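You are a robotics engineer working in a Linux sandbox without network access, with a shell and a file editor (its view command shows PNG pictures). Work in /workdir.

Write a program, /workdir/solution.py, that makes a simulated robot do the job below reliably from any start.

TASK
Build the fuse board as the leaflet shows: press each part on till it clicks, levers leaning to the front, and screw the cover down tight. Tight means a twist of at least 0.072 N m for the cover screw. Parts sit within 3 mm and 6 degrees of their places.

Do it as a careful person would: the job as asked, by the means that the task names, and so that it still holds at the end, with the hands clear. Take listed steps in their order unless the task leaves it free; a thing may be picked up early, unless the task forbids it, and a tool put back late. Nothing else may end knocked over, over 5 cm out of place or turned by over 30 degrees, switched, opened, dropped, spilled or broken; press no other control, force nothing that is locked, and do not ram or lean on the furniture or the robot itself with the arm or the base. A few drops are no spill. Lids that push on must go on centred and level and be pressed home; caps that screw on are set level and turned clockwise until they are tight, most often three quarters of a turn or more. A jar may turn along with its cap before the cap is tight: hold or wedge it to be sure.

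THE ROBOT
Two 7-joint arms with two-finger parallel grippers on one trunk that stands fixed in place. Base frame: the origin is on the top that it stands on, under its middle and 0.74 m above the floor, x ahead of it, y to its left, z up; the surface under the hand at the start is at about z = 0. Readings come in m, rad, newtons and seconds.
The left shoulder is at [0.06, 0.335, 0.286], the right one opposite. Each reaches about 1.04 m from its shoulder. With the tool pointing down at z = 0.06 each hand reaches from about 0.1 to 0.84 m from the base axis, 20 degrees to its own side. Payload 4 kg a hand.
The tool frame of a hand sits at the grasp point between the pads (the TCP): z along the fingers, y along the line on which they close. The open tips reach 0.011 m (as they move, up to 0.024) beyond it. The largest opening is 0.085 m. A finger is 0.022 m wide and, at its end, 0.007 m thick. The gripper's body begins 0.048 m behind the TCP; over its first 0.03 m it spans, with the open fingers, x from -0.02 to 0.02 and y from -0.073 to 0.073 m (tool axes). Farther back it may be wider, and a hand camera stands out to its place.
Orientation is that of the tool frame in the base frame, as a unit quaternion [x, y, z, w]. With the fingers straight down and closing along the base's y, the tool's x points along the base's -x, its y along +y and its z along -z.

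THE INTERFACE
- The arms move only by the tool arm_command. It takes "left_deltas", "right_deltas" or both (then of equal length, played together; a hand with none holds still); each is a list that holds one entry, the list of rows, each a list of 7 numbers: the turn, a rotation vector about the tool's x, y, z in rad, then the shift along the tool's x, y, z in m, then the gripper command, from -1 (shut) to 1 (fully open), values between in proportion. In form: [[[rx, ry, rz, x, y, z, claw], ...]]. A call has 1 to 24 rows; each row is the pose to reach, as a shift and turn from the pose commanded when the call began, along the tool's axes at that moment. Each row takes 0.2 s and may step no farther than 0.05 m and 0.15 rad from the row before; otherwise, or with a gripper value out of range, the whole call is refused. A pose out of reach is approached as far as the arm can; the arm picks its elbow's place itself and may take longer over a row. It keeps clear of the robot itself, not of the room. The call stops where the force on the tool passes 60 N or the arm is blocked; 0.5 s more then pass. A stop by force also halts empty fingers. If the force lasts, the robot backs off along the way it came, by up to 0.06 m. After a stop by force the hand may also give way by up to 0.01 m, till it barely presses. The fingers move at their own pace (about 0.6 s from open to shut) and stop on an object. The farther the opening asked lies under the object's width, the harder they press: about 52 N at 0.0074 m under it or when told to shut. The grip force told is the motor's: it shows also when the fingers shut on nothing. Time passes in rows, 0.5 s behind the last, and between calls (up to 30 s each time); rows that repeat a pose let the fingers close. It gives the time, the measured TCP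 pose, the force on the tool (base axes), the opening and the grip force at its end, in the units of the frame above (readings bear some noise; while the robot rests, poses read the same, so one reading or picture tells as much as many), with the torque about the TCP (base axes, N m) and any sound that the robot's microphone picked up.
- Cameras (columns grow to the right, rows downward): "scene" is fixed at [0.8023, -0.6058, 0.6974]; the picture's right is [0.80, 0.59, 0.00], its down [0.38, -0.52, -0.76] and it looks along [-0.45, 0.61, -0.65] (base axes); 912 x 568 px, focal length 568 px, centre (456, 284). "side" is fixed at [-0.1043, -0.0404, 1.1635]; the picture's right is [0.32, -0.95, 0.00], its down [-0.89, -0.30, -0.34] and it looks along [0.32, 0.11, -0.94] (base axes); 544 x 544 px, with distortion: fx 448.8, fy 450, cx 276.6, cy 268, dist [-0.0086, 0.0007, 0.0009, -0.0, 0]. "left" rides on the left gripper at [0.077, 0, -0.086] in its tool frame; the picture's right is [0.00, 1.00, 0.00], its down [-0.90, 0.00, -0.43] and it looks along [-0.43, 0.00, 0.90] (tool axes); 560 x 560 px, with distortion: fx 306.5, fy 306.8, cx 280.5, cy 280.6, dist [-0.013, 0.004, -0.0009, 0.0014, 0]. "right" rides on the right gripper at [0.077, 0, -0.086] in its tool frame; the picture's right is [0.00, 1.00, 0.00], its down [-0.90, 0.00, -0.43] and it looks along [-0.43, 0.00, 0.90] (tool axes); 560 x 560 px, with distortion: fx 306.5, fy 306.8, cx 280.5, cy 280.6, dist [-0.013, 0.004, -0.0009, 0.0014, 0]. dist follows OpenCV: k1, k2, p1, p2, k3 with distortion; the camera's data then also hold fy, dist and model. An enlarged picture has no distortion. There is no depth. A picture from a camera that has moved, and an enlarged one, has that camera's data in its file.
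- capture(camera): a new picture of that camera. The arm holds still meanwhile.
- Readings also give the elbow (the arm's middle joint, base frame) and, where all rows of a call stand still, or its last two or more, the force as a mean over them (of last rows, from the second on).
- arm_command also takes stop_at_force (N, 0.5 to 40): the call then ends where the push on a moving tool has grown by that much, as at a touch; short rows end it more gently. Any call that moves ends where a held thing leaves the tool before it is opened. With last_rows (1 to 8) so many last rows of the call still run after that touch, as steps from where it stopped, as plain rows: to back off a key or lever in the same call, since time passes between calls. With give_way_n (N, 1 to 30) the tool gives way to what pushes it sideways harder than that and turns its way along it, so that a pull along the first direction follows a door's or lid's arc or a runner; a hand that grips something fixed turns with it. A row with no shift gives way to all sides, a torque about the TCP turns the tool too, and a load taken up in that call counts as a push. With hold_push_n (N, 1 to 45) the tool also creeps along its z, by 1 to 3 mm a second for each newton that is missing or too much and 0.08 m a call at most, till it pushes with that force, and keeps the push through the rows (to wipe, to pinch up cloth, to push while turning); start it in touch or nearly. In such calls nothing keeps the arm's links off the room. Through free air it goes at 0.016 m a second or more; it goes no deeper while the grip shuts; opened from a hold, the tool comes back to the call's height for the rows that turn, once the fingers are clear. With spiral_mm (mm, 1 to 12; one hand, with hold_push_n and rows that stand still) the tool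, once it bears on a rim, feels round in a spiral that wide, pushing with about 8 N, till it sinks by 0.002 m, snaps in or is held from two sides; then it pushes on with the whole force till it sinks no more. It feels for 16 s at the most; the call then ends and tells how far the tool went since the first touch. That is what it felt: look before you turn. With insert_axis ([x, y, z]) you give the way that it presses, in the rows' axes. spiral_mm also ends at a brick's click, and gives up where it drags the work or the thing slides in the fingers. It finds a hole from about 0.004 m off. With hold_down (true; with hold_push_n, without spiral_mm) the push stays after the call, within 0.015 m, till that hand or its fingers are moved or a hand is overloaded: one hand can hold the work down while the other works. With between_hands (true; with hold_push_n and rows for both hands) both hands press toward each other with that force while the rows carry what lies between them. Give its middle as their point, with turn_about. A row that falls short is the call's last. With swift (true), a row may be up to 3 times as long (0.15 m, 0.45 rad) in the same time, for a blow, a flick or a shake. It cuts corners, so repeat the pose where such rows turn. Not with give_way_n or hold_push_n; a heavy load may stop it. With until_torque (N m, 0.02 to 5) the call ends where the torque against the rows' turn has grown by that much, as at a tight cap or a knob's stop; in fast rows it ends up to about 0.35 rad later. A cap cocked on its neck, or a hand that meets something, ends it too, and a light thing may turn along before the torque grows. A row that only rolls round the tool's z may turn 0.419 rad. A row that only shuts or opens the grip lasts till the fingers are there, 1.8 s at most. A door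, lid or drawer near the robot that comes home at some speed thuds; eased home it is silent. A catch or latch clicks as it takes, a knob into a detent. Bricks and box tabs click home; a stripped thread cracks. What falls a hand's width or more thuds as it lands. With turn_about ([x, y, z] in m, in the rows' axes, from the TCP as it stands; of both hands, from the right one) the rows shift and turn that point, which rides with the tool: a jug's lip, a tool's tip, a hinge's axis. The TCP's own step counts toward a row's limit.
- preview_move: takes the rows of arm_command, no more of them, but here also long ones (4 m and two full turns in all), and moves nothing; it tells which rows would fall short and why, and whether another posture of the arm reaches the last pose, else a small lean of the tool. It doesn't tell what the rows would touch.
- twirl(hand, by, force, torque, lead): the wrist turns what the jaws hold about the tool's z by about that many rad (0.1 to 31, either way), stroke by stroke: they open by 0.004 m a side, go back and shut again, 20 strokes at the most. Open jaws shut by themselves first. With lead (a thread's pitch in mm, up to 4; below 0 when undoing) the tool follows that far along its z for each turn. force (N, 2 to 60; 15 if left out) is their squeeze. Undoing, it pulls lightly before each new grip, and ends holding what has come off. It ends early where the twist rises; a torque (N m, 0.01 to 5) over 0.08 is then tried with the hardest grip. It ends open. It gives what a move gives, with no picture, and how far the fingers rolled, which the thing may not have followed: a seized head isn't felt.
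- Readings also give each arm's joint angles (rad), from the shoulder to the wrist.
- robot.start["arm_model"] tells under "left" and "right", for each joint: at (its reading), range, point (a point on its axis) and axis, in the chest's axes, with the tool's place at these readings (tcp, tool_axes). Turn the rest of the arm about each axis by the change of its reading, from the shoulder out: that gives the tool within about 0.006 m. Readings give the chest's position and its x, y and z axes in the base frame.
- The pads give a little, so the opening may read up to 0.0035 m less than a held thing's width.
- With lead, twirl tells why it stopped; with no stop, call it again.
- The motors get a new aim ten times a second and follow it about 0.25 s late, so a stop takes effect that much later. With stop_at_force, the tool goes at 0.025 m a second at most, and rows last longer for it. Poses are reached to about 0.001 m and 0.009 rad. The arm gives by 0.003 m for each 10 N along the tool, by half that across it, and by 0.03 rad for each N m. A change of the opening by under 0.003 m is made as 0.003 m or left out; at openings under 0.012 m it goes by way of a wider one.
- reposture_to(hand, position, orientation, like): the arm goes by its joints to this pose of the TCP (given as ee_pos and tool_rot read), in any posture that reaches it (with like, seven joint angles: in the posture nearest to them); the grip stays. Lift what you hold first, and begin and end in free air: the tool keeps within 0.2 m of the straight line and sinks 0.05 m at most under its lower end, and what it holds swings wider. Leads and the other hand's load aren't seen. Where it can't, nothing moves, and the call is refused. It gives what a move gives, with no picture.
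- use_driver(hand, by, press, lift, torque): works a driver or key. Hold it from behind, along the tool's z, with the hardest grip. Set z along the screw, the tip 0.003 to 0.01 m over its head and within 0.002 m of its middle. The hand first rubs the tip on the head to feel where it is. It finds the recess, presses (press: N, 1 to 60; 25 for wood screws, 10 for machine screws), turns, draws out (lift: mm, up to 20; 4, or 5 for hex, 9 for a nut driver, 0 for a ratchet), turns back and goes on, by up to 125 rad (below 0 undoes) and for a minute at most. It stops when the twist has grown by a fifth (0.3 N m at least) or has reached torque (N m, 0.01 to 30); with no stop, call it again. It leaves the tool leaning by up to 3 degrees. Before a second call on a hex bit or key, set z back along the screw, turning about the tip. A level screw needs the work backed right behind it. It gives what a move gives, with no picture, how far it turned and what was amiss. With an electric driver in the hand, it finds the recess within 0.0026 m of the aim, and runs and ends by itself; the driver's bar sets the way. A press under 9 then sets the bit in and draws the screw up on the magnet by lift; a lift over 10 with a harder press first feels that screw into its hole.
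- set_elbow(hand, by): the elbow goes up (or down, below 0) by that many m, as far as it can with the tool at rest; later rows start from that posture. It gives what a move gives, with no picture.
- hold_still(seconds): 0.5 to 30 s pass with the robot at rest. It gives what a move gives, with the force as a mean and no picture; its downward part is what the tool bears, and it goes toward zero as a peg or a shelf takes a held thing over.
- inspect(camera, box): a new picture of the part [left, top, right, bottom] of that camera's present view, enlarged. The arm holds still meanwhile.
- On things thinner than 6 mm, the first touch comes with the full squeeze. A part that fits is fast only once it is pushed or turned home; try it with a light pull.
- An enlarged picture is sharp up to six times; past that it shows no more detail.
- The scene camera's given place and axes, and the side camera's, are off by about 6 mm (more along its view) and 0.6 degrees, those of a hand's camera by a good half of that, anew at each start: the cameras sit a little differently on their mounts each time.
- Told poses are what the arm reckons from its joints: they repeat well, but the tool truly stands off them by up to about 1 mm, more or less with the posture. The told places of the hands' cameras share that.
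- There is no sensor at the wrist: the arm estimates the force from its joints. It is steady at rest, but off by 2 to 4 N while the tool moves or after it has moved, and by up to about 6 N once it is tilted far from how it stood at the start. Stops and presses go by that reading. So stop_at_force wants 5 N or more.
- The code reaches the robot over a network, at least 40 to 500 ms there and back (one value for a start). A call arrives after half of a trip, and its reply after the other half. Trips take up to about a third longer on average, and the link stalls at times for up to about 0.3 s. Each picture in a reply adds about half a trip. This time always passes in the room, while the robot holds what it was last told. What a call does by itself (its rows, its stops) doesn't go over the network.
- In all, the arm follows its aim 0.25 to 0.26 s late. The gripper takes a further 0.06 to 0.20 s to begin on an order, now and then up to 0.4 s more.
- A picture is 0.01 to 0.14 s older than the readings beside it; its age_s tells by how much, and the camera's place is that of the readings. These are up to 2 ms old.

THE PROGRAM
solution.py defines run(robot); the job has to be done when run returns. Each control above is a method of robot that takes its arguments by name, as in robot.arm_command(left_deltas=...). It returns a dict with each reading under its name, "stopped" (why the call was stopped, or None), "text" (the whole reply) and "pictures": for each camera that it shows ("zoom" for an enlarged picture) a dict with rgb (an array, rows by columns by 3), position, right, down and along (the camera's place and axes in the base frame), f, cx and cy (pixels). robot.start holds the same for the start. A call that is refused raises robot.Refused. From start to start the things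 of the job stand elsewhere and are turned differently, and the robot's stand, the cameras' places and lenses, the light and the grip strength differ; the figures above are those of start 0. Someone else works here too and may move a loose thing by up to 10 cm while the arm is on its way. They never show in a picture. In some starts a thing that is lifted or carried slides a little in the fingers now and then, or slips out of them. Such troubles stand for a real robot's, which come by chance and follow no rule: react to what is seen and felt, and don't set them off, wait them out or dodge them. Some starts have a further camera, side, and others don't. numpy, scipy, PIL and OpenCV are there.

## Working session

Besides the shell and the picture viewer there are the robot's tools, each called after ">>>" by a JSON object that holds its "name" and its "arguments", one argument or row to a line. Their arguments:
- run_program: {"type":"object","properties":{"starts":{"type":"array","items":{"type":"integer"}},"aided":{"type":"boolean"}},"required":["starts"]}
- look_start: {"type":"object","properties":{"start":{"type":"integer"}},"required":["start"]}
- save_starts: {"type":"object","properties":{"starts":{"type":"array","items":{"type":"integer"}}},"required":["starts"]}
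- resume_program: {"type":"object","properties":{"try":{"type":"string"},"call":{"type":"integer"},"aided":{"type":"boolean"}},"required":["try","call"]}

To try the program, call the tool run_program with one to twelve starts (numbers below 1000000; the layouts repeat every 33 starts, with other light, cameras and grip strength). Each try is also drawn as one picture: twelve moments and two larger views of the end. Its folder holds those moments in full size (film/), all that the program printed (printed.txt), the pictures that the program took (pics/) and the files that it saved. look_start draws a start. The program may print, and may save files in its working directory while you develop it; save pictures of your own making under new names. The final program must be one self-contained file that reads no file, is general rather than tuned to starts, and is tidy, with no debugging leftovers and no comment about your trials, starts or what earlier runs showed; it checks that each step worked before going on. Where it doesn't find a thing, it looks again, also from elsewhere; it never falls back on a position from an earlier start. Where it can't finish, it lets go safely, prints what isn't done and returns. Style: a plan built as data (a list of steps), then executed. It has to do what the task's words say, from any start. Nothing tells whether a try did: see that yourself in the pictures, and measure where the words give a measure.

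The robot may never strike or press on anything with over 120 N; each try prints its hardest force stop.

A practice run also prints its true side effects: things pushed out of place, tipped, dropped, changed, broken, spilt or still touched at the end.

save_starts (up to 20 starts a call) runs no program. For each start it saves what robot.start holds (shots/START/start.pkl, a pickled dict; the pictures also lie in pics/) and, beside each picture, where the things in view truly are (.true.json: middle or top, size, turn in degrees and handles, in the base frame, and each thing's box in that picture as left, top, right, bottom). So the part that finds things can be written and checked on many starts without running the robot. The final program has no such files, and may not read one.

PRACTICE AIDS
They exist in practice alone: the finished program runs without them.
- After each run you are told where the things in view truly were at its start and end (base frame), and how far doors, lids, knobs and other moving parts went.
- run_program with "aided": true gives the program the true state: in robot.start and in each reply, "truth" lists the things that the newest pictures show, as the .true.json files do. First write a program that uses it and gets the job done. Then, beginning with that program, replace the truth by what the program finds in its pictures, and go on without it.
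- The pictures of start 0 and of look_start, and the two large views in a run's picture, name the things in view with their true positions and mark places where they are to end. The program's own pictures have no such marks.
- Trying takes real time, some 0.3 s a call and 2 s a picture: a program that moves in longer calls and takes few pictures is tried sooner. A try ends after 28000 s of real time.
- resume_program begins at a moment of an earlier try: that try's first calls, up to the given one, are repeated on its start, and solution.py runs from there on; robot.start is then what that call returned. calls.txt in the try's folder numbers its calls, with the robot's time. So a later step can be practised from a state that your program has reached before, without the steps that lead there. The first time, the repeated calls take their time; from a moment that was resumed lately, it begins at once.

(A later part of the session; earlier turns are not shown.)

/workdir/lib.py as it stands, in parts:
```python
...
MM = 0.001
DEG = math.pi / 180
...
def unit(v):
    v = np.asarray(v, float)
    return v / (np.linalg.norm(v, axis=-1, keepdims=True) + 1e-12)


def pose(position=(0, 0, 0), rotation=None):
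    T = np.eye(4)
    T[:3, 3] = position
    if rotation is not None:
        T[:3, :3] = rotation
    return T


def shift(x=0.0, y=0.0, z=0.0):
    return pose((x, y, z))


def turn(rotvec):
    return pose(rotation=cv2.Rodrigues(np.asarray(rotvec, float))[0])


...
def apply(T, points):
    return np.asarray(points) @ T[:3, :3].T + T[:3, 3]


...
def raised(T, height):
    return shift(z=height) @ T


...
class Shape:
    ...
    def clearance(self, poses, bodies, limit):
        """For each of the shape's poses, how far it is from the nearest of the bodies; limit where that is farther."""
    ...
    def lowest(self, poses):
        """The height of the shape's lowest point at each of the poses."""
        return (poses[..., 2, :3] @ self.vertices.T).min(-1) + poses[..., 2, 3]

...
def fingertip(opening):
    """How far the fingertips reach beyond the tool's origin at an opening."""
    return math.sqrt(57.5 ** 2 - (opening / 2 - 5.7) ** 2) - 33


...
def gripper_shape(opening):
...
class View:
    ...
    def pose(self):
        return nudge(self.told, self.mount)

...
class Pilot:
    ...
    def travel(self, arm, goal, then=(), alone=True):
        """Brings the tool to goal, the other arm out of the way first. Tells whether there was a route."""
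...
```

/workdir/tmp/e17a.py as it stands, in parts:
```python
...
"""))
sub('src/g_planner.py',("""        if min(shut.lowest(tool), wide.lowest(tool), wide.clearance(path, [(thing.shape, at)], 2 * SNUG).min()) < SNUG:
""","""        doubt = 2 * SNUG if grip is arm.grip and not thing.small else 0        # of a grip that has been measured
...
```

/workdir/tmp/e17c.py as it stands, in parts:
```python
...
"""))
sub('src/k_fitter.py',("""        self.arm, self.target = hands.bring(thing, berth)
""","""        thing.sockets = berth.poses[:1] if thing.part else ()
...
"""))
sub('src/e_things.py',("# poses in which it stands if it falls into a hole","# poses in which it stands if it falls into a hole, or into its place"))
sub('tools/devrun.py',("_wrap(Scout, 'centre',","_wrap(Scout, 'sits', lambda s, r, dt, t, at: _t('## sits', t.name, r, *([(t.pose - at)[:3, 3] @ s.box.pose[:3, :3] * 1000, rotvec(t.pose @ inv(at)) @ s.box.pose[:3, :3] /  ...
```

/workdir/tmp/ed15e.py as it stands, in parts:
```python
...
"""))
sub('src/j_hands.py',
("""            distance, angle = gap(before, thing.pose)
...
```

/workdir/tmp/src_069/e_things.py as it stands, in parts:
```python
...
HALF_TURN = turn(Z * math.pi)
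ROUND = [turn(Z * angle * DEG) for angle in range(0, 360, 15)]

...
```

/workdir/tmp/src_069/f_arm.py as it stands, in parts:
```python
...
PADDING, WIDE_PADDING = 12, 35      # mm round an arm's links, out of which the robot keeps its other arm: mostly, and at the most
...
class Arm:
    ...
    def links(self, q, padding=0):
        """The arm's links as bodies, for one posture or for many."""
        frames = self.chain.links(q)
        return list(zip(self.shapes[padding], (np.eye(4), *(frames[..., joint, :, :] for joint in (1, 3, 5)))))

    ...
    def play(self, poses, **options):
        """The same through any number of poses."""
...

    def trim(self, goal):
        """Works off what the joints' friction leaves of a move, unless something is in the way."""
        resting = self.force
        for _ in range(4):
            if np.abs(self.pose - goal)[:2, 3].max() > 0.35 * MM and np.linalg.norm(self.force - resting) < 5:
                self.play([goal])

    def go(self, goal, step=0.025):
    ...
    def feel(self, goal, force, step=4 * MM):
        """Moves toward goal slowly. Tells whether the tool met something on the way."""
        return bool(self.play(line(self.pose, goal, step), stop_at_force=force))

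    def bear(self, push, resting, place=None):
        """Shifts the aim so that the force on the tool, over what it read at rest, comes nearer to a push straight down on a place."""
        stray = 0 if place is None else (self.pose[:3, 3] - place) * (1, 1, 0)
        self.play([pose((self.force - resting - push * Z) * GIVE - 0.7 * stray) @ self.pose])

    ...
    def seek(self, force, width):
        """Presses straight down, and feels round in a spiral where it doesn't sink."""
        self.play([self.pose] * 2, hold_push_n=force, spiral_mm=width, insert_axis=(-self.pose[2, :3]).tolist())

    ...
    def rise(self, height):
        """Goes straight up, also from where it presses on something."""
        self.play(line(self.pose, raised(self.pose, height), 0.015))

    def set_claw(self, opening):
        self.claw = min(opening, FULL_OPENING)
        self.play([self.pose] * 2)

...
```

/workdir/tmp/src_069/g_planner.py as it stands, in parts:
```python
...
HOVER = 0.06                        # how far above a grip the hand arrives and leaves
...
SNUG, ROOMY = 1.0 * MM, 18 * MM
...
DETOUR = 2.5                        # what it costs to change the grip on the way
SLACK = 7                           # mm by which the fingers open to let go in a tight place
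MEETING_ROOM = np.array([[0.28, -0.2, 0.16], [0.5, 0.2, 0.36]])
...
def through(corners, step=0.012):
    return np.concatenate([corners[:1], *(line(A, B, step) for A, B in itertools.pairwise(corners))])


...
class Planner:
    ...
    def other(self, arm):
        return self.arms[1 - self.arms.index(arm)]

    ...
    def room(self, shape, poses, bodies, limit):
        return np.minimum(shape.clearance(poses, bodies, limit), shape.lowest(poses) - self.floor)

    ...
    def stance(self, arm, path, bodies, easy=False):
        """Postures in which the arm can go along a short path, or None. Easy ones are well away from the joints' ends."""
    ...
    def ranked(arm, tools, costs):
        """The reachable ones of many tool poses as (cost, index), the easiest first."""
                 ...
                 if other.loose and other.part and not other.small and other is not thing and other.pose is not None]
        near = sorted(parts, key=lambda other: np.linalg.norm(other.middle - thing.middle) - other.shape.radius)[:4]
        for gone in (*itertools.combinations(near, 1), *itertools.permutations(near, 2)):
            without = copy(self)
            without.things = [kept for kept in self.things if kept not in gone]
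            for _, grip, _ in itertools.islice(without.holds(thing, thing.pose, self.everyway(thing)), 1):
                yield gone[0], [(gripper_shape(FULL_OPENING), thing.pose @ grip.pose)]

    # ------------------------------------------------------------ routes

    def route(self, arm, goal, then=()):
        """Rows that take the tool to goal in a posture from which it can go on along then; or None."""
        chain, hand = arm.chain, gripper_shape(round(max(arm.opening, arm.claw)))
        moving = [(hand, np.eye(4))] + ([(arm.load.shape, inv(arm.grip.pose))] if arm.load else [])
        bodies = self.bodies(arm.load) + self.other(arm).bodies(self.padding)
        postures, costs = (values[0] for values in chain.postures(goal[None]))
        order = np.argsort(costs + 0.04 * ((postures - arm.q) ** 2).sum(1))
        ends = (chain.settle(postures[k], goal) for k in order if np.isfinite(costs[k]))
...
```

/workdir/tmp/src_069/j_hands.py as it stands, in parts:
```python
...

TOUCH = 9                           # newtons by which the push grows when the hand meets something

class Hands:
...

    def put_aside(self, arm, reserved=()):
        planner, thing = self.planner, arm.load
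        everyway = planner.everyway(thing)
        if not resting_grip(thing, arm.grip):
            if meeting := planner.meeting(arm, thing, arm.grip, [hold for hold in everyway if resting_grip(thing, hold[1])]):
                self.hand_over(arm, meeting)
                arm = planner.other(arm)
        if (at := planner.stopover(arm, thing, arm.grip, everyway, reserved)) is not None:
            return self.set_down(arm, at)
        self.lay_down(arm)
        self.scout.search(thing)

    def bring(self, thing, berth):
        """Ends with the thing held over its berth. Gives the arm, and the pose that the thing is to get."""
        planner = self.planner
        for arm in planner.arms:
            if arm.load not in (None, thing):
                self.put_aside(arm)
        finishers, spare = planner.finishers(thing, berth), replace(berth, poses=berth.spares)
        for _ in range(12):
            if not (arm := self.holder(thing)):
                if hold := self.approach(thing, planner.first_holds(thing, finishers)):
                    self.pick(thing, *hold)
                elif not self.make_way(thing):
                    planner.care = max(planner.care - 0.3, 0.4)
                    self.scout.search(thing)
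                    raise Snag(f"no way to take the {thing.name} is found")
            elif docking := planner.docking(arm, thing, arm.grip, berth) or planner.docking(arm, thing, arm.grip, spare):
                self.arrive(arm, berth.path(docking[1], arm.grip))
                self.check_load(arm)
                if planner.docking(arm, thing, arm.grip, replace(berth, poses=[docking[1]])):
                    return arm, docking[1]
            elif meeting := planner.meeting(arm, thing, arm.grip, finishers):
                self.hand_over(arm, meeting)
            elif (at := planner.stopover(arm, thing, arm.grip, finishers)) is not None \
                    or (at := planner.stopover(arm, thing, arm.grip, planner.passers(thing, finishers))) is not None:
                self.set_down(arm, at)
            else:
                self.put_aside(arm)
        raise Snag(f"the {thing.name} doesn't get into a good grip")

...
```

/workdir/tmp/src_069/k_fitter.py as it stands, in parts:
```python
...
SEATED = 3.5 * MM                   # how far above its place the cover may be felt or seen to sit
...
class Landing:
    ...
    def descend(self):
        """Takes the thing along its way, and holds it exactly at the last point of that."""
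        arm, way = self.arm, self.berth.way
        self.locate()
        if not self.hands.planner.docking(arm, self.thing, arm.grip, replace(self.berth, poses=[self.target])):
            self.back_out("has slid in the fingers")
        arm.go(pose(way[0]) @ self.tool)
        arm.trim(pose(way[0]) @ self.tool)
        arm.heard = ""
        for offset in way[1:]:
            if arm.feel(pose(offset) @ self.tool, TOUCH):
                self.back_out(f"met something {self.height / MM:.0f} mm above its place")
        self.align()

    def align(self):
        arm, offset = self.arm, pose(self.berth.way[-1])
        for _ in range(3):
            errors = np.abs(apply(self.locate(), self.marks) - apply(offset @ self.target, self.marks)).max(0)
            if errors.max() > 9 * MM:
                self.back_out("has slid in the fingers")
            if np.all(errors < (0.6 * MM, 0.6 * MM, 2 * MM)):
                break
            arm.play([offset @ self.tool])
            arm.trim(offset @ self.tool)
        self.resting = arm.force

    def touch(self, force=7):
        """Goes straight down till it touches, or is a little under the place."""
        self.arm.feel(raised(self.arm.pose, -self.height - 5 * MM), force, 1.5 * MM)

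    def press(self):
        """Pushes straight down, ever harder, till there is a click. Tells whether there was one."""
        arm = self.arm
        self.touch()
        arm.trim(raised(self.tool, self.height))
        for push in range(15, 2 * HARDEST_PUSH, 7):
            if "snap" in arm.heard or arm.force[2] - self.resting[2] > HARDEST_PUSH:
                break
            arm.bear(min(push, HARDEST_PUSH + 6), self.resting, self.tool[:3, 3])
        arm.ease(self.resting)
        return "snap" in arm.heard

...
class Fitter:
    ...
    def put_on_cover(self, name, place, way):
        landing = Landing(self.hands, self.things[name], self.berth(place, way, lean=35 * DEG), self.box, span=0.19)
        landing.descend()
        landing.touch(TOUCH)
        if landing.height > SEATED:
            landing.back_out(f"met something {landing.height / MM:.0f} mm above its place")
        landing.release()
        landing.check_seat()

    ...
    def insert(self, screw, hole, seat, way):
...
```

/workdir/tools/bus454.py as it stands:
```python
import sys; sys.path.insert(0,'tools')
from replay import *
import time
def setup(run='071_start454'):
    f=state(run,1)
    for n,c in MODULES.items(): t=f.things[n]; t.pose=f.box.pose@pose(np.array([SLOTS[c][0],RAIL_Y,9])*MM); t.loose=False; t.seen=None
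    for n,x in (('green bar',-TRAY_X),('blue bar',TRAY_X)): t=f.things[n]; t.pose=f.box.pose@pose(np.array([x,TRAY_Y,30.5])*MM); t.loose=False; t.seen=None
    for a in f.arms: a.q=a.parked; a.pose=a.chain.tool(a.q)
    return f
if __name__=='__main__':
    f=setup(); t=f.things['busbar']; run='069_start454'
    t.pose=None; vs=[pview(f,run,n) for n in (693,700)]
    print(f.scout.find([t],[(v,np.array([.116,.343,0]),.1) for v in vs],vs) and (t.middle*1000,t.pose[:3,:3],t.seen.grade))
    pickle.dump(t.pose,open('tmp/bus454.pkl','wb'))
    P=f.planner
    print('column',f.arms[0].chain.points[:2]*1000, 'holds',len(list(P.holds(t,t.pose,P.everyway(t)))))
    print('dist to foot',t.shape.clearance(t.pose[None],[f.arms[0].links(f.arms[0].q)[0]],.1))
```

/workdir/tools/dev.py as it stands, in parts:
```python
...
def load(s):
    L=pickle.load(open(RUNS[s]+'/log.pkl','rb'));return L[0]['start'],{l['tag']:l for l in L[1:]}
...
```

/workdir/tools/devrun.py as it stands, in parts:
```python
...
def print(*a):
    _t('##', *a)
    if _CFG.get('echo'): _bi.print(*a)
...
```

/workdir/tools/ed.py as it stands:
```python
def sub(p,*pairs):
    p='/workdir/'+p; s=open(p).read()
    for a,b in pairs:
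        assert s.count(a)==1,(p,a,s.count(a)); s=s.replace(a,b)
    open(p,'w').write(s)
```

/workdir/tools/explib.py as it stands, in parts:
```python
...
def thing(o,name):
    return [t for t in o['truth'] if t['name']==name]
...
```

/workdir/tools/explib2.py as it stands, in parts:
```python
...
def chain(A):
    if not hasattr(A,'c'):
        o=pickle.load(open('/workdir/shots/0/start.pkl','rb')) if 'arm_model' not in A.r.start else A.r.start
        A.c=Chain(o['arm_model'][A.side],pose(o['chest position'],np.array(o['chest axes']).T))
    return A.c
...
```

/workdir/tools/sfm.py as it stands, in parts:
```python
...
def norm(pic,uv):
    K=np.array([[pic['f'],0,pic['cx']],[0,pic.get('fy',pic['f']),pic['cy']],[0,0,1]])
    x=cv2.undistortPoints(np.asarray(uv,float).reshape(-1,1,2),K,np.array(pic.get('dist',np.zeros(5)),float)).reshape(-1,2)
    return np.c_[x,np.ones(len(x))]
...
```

```bash
cd /workdir; python - <<'E'
import sys; sys.path.insert(0,'tools')
from ed import sub
sub('src/f_arm.py',('''    def trim(self, goal):
        """Works off what the joints' friction leaves of a move, unless something is in the way."""
        resting = self.force
        for _ in range(4):
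            if np.abs(self.pose - goal)[:2, 3].max() > 0.35 * MM and np.linalg.norm(self.force - resting) < 5:
                self.play([goal])
''','''    def jostled(self, resting):
        """Whether something pushes the tool from the side."""
        return np.linalg.norm((self.force - resting)[:2]) > 5

    def trim(self, goal, resting):
        """Works off what the joints' friction leaves of a move, unless something is in the way."""
        for _ in range(4):
            if np.abs(self.pose - goal)[:2, 3].max() > 0.35 * MM and not self.jostled(resting):
                self.play([goal])
'''))
sub('src/k_fitter.py',
("        arm.trim(pose(way[0]) @ self.tool)\n","        arm.trim(pose(way[0]) @ self.tool, self.resting)\n"),
("""            if np.all(errors < (0.6 * MM, 0.6 * MM, 2 * MM)):
                break
            arm.play([offset @ self.tool])
            arm.trim(offset @ self.tool)
        self.resting = arm.force
""","""            if np.all(errors < (0.6 * MM, 0.6 * MM, 2 * MM)) or arm.jostled(self.resting):
                break
            arm.play([offset @ self.tool])
            arm.trim(offset @ self.tool, self.resting)
"""),
("        arm.trim(raised(self.tool, self.height))\n","        arm.trim(raised(self.tool, self.height), self.resting)\n"),
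("""        landing.touch(TOUCH)
        if landing.height > SEATED:
""","""        landing.touch(TOUCH)
        if SEATED / 2 < landing.height < 3 * SEATED:        # caught on an edge
            landing.arm.seek(TOUCH, 2.5)
        if landing.height > SEATED:
"""))
sub('src/g_planner.py',
("SLACK = 7 ","DRAG = 0.05                         # how far a thing is drawn out of a tight corner\nSLACK = 7 "),
("""    # ------------------------------------------------------------ routes
""",'''    def drags(self, thing):
        """Ways to draw a thing out of a corner with shut fingertips on its top, the easiest first: (arm, the tool's path)."""
        tips, shape, skin = gripper_shape(0), thing.shape, apply(thing.pose, thing.shape.skin)
        bodies, ways = self.bodies(thing) + [arm.links(arm.q, PADDING)[0] for arm in self.arms], DRAG * ROUND[:, :3, 0]
        overhang = ((thing.middle + ways)[:, :2] @ self.bench[:, :2].T + self.bench[:, 2]).max(1).clip(0)
        way = ways[np.argmax(shape.clearance(np.array([pose(each) @ thing.pose for each in ways]), bodies, DRAG) - overhang)]
        length, tools, costs = (shape.high - shape.middle) * np.eye(3)[np.argmax(shape.high - shape.low)], [], []
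        for share, lean, spun in itertools.product((0, -0.9, 0.9), (0, 20, 40), ROUND[::2]):
            spot = apply(thing.pose, shape.middle + share * length)
            reach = np.linalg.norm((skin - spot)[:, :2], axis=1)
            tool = pose(spot) @ turn(unit(np.cross(Z, way)) * lean * DEG) @ spun @ turn(X * math.pi) @ shift(z=-tips.high[2])
            tools.append(raised(tool, skin[reach < reach.min() + 8 * MM, 2].max() - tips.lowest(tool)))
            costs.append(abs(share))
        for _, i, k in sorted((cost, i, k) for i, arm in enumerate(self.arms) for cost, k in self.ranked(arm, np.array(tools), costs)):
            arm, path = self.arms[i], through([raised(tools[k], HOVER), tools[k], pose(way) @ tools[k]])
            busy = self.other(arm).links(self.other(arm).parked, PADDING)
            if tips.clearance(path, bodies + busy, 3 * SNUG).min() >= 3 * SNUG and self.stance(arm, path, bodies + busy) is not None:
                yield arm, path

    # ------------------------------------------------------------ routes
'''))
sub('src/e_things.py',("ROUND = [turn(Z * angle * DEG) for angle in range(0, 360, 15)]","ROUND = np.array([turn(Z * angle * DEG) for angle in range(0, 360, 15)])"))
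sub('src/j_hands.py',
("""    def put_aside(self, arm, reserved=()):
""",'''    def drag(self, thing):
        """Draws a part that lies on the bench out of a corner in which no grip has room."""
        for arm, path in itertools.islice(self.planner.drags(thing), 4):
            arm.set_claw(0)
            if self.pilot.travel(arm, path[0], path):
                resting = arm.force
                if arm.feel(raised(arm.pose, -HOVER - 3 * MM), 5, 2 * MM):
                    arm.bear(4, resting)
                    arm.feel(pose((path[-1] - path[0])[:3, 3] * (1, 1, 0)) @ arm.pose, 2 * TOUCH)
                return arm.rise(HOVER)

    def put_aside(self, arm, reserved=()):
'''),
("""                    planner.care = max(planner.care - 0.3, 0.4)
""","""                    if planner.care == LEAST_CARE and thing.part and thing.shape.lowest(thing.pose) < 2 * MM:
                        self.drag(thing)
                    planner.care = max(planner.care - 0.3, LEAST_CARE)
"""),
("TOUCH = 9 ","LEAST_CARE = 0.4\nTOUCH = 9 "))
E
sed -i 's/arm.trim(pose(way\[0\]) @ self.tool)/arm.trim(pose(way[0]) @ self.tool, self.resting)/' tools/devrun.py
grep -n "ROUND" src/*.py | grep -v ALL_ROUND | cut -c1-170; python -c "print(max(max(1.0-.3,.4)-.3,.4)==.4)"; python tools/build.py; cat >> tools/bus454.py <<'E'
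    P.care=.4; t0=time.time()
    for arm,path in itertools.islice(P.drags(t),6):
        T=path[5]; print(arm.side,apply(T,(0,0,fingertip(0)*MM))*1000,T[:3,2],T[:3,1],(path[-1]-path[0])[:3,3]*1000,'%.1fs'%(time.time()-t0))
        arm.opening=arm.claw=0; r=P.route(arm,path[0],path); print('  route',r is not None and len(r))
E
python tools/bus454.py
```

```text
src/e_things.py:7:ROUND = np.array([turn(Z * angle * DEG) for angle in range(0, 360, 15)])
src/e_things.py:111:    head = [replace(grip, pose=spun @ grip.pose) for spun in ROUND[:12] for grip in grips((0, 0, 14), Y, -Z, (0, 15, 30, 45), 9, 13)]
src/g_planner.py:199:        poses = np.array([pose(place) @ spun @ rest for place in places for spun in ROUND[::2]]).reshape(-1, 4, 4)
src/g_planner.py:228:            places = np.concatenate([places, pose(origin) @ np.array([turn(Z * yaw_of(thing.seen.pose)) @ spun for spun in ROUND[::6]])])
src/g_planner.py:307:        bodies, ways = self.bodies(thing) + [arm.links(arm.q, PADDING)[0] for arm in self.arms], DRAG * ROUND[:, :3, 0]
src/g_planner.py:311:        for share, lean, spun in itertools.product((0, -0.9, 0.9), (0, 20, 40), ROUND[::2]):
src/k_fitter.py:241:            sides = (at for at in screw.pose @ ROUND if any(self.planner.holds(screw, at, self.planner.everyway(screw))))
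src/k_fitter.py:243:        berth = self.berth((0, 0, 4 - SCREW_DEPTH), way, ROUND, 47 * DEG, hole)
src/k_fitter.py:260:                    for arm in self.arms[:2 if lean else 1] for spun in ROUND] for lean in (0, 3, 6, 9, 11.5)]
True
(array([115.78, 343.4 ,  14.6 ]), array([[-0.16, -0.  ,  0.99],
       [ 0.99, -0.  ,  0.16],
       [ 0.  ,  1.  ,  0.  ]]), np.float64(0.6001958591364297))
column [[ 59.97 330.02 157.5 ]
 [ 59.98 335.44 285.8 ]] holds 0
dist to foot [-0.]
```

```bash
cd /workdir; cat > tools/dbgdrag.py <<'E'
from bus454 import *
f=setup(); t=f.things['busbar']; t.pose=pickle.load(open('tmp/bus454.pkl','rb')); self=f.planner; self.care=.4; thing=t
print(f.arms[0].chain.points[:,:2]*1000)
tips, shape, skin = gripper_shape(0), thing.shape, apply(thing.pose, thing.shape.skin)
bodies, ways = self.bodies(thing) + [arm.links(arm.q, PADDING)[0] for arm in self.arms], DRAG * ROUND[:, :3, 0]
rooms=shape.clearance(np.array([pose(each) @ thing.pose for each in ways]), bodies, DRAG); print((rooms*1000).round())
way=ways[rooms.argmax()]; print(way*1000)
length=(shape.high - shape.middle) * np.eye(3)[0]
for share,lean in itertools.product((0,-.9,.9),(0,20,40,55)):
    out=[]
    for spun in ROUND[::2]:
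        spot = apply(thing.pose, shape.middle + share * length)
        reach = np.linalg.norm((skin - spot)[:, :2], axis=1)
        tool = pose(spot) @ turn(unit(np.cross(Z, way)) * lean * DEG) @ spun @ turn(X * math.pi) @ shift(z=-tips.high[2])
        tool=raised(tool, skin[reach < reach.min() + 8 * MM, 2].max() - tips.lowest(tool))
        path=through([raised(tool, HOVER), tool, pose(way) @ tool]); arm=f.arms[1]
        busy = self.other(arm).links(self.other(arm).parked, PADDING)
        c=tips.clearance(path, bodies + busy, .02).min()
        out.append('%4.0f%s'%(c*1000,'' if c<.001 else 'ok' if self.stance(arm, path, bodies + busy) is not None else 'X' ))
    print(share,lean,spot*1000,*out)
E
cd tools; cp ../tmp/bus454.pkl . ; cd ..; PYTHONPATH=tools python tools/dbgdrag.py; rm tools/bus454.pkl
```

```text
Traceback (most recent call last):
  File "/workdir/tools/dbgdrag.py", line 1, in <module>
    from bus454 import *
  File "/workdir/tools/bus454.py", line 2, in <module>
    from replay import *
  File "/workdir/tools/replay.py", line 1, in <module>
    from dev import *
  File "/workdir/tools/dev.py", line 5, in <module>
    from lib import *
  File "/workdir/lib.py", line 16, in <module>
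    import cv2
ModuleNotFoundError: No module named 'cv2'
```

```bash
cd /workdir && cat tmp/cfg.txt && wc -l src/*.py && diff -r src tmp/src_069 | head -250
```

```text
dict(steps=[0])
   216 src/a_geometry.py
   118 src/b_chain.py
   109 src/c_shapes.py
    43 src/c_shapes_robot.py
   155 src/d_vision.py
   196 src/d_vision_search.py
   125 src/e_things.py
   162 src/f_arm.py
   372 src/g_planner.py
    96 src/h_pilot.py
   284 src/i_scout.py
   238 src/j_hands.py
   299 src/k_fitter.py
    62 src/z_plan.py
  2475 total
diff -r src/d_vision_search.py tmp/src_069/d_vision_search.py
64,65c64,66
<             if mask.any():
<                 core = np.random.default_rng(0).permutation(np.flatnonzero(inward >= min(2, np.quantile(inward[inward > 0], 0.95))))[:16]
---
>             core = np.flatnonzero(inward >= max(min(2, inward.max()), 0.5))
>             if len(core):
>                 core = np.random.default_rng(0).permutation(core)[:16]
diff -r src/e_things.py tmp/src_069/e_things.py
7c7
< ROUND = np.array([turn(Z * angle * DEG) for angle in range(0, 360, 15)])
---
> ROUND = [turn(Z * angle * DEG) for angle in range(0, 360, 15)]
diff -r src/f_arm.py tmp/src_069/f_arm.py
106,110c106
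<     def jostled(self, resting):
<         """Whether something pushes the tool from the side."""
<         return np.linalg.norm((self.force - resting)[:2]) > 5
< 
<     def trim(self, goal, resting):
---
>     def trim(self, goal):
111a108
>         resting = self.force
113c110
<             if np.abs(self.pose - goal)[:2, 3].max() > 0.35 * MM and not self.jostled(resting):
---
>             if np.abs(self.pose - goal)[:2, 3].max() > 0.35 * MM and np.linalg.norm(self.force - resting) < 5:
diff -r src/g_planner.py tmp/src_069/g_planner.py
10d9
< DRAG = 0.05                         # how far a thing is drawn out of a tight corner
303,321d301
< 
<     def drags(self, thing):
<         """Ways to draw a thing out of a corner with shut fingertips on its top, the easiest first: (arm, the tool's path)."""
<         tips, shape, skin = gripper_shape(0), thing.shape, apply(thing.pose, thing.shape.skin)
<         bodies, ways = self.bodies(thing) + [arm.links(arm.q, PADDING)[0] for arm in self.arms], DRAG * ROUND[:, :3, 0]
<         overhang = ((thing.middle + ways)[:, :2] @ self.bench[:, :2].T + self.bench[:, 2]).max(1).clip(0)
<         way = ways[np.argmax(shape.clearance(np.array([pose(each) @ thing.pose for each in ways]), bodies, DRAG) - overhang)]
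<         length, tools, costs = (shape.high - shape.middle) * np.eye(3)[np.argmax(shape.high - shape.low)], [], []
<         for share, lean, spun in itertools.product((0, -0.9, 0.9), (0, 20, 40), ROUND[::2]):
<             spot = apply(thing.pose, shape.middle + share * length)
<             reach = np.linalg.norm((skin - spot)[:, :2], axis=1)
<             tool = pose(spot) @ turn(unit(np.cross(Z, way)) * lean * DEG) @ spun @ turn(X * math.pi) @ shift(z=-tips.high[2])
<             tools.append(raised(tool, skin[reach < reach.min() + 8 * MM, 2].max() - tips.lowest(tool)))
<             costs.append(abs(share))
<         for _, i, k in sorted((cost, i, k) for i, arm in enumerate(self.arms) for cost, k in self.ranked(arm, np.array(tools), costs)):
<             arm, path = self.arms[i], through([raised(tools[k], HOVER), tools[k], pose(way) @ tools[k]])
<             busy = self.other(arm).links(self.other(arm).parked, PADDING)
<             if tips.clearance(path, bodies + busy, 3 * SNUG).min() >= 3 * SNUG and self.stance(arm, path, bodies + busy) is not None:
<                 yield arm, path
diff -r src/j_hands.py tmp/src_069/j_hands.py
5d4
< LEAST_CARE = 0.4
169,179d167
<     def drag(self, thing):
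<         """Draws a part that lies on the bench out of a corner in which no grip has room."""
<         for arm, path in itertools.islice(self.planner.drags(thing), 4):
<             arm.set_claw(0)
<             if self.pilot.travel(arm, path[0], path):
<                 resting = arm.force
<                 if arm.feel(raised(arm.pose, -HOVER - 3 * MM), 5, 2 * MM):
<                     arm.bear(4, resting)
<                     arm.feel(pose((path[-1] - path[0])[:3, 3] * (1, 1, 0)) @ arm.pose, 2 * TOUCH)
<                 return arm.rise(HOVER)
< 
204,206c192
<                     if planner.care == LEAST_CARE and thing.part and thing.shape.lowest(thing.pose) < 2 * MM:
<                         self.drag(thing)
<                     planner.care = max(planner.care - 0.3, LEAST_CARE)
---
>                     planner.care = max(planner.care - 0.3, 0.4)
diff -r src/k_fitter.py tmp/src_069/k_fitter.py
61c61
<         arm.trim(pose(way[0]) @ self.tool, self.resting)
---
>         arm.trim(pose(way[0]) @ self.tool)
74c74
<             if np.all(errors < (0.6 * MM, 0.6 * MM, 2 * MM)) or arm.jostled(self.resting):
---
>             if np.all(errors < (0.6 * MM, 0.6 * MM, 2 * MM)):
77c77,78
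<             arm.trim(offset @ self.tool, self.resting)
---
>             arm.trim(offset @ self.tool)
>         self.resting = arm.force
87c88
<         arm.trim(raised(self.tool, self.height), self.resting)
---
>         arm.trim(raised(self.tool, self.height))
221,222d221
<         if SEATED / 2 < landing.height < 3 * SEATED:        # caught on an edge
<             landing.arm.seek(TOUCH, 2.5)
```

```bash
cd /workdir && cat tools/bus454.py tools/dbgdrag.py
```

```text
import sys; sys.path.insert(0,'tools')
from replay import *
import time
def setup(run='071_start454'):
    f=state(run,1)
    for n,c in MODULES.items(): t=f.things[n]; t.pose=f.box.pose@pose(np.array([SLOTS[c][0],RAIL_Y,9])*MM); t.loose=False; t.seen=None
    for n,x in (('green bar',-TRAY_X),('blue bar',TRAY_X)): t=f.things[n]; t.pose=f.box.pose@pose(np.array([x,TRAY_Y,30.5])*MM); t.loose=False; t.seen=None
    for a in f.arms: a.q=a.parked; a.pose=a.chain.tool(a.q)
    return f
if __name__=='__main__':
    f=setup(); t=f.things['busbar']; run='069_start454'
    t.pose=None; vs=[pview(f,run,n) for n in (693,700)]
    print(f.scout.find([t],[(v,np.array([.116,.343,0]),.1) for v in vs],vs) and (t.middle*1000,t.pose[:3,:3],t.seen.grade))
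    pickle.dump(t.pose,open('tmp/bus454.pkl','wb'))
    P=f.planner
    print('column',f.arms[0].chain.points[:2]*1000, 'holds',len(list(P.holds(t,t.pose,P.everyway(t)))))
    print('dist to foot',t.shape.clearance(t.pose[None],[f.arms[0].links(f.arms[0].q)[0]],.1))
    P.care=.4; t0=time.time()
    for arm,path in itertools.islice(P.drags(t),6):
        T=path[5]; print(arm.side,apply(T,(0,0,fingertip(0)*MM))*1000,T[:3,2],T[:3,1],(path[-1]-path[0])[:3,3]*1000,'%.1fs'%(time.time()-t0))
        arm.opening=arm.claw=0; r=P.route(arm,path[0],path); print('  route',r is not None and len(r))
from bus454 import *
f=setup(); t=f.things['busbar']; t.pose=pickle.load(open('tmp/bus454.pkl','rb')); self=f.planner; self.care=.4; thing=t
print(f.arms[0].chain.points[:,:2]*1000)
tips, shape, skin = gripper_shape(0), thing.shape, apply(thing.pose, thing.shape.skin)
bodies, ways = self.bodies(thing) + [arm.links(arm.q, PADDING)[0] for arm in self.arms], DRAG * ROUND[:, :3, 0]
rooms=shape.clearance(np.array([pose(each) @ thing.pose for each in ways]), bodies, DRAG); print((rooms*1000).round())
way=ways[rooms.argmax()]; print(way*1000)
length=(shape.high - shape.middle) * np.eye(3)[0]
for share,lean in itertools.product((0,-.9,.9),(0,20,40,55)):
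    out=[]
    for spun in ROUND[::2]:
        spot = apply(thing.pose, shape.middle + share * length)
        reach = np.linalg.norm((skin - spot)[:, :2], axis=1)
        tool = pose(spot) @ turn(unit(np.cross(Z, way)) * lean * DEG) @ spun @ turn(X * math.pi) @ shift(z=-tips.high[2])
        tool=raised(tool, skin[reach < reach.min() + 8 * MM, 2].max() - tips.lowest(tool))
        path=through([raised(tool, HOVER), tool, pose(way) @ tool]); arm=f.arms[1]
        busy = self.other(arm).links(self.other(arm).parked, PADDING)
        c=tips.clearance(path, bodies + busy, .02).min()
        out.append('%4.0f%s'%(c*1000,'' if c<.001 else 'ok' if self.stance(arm, path, bodies + busy) is not None else 'X' ))
    print(share,lean,spot*1000,*out)
```

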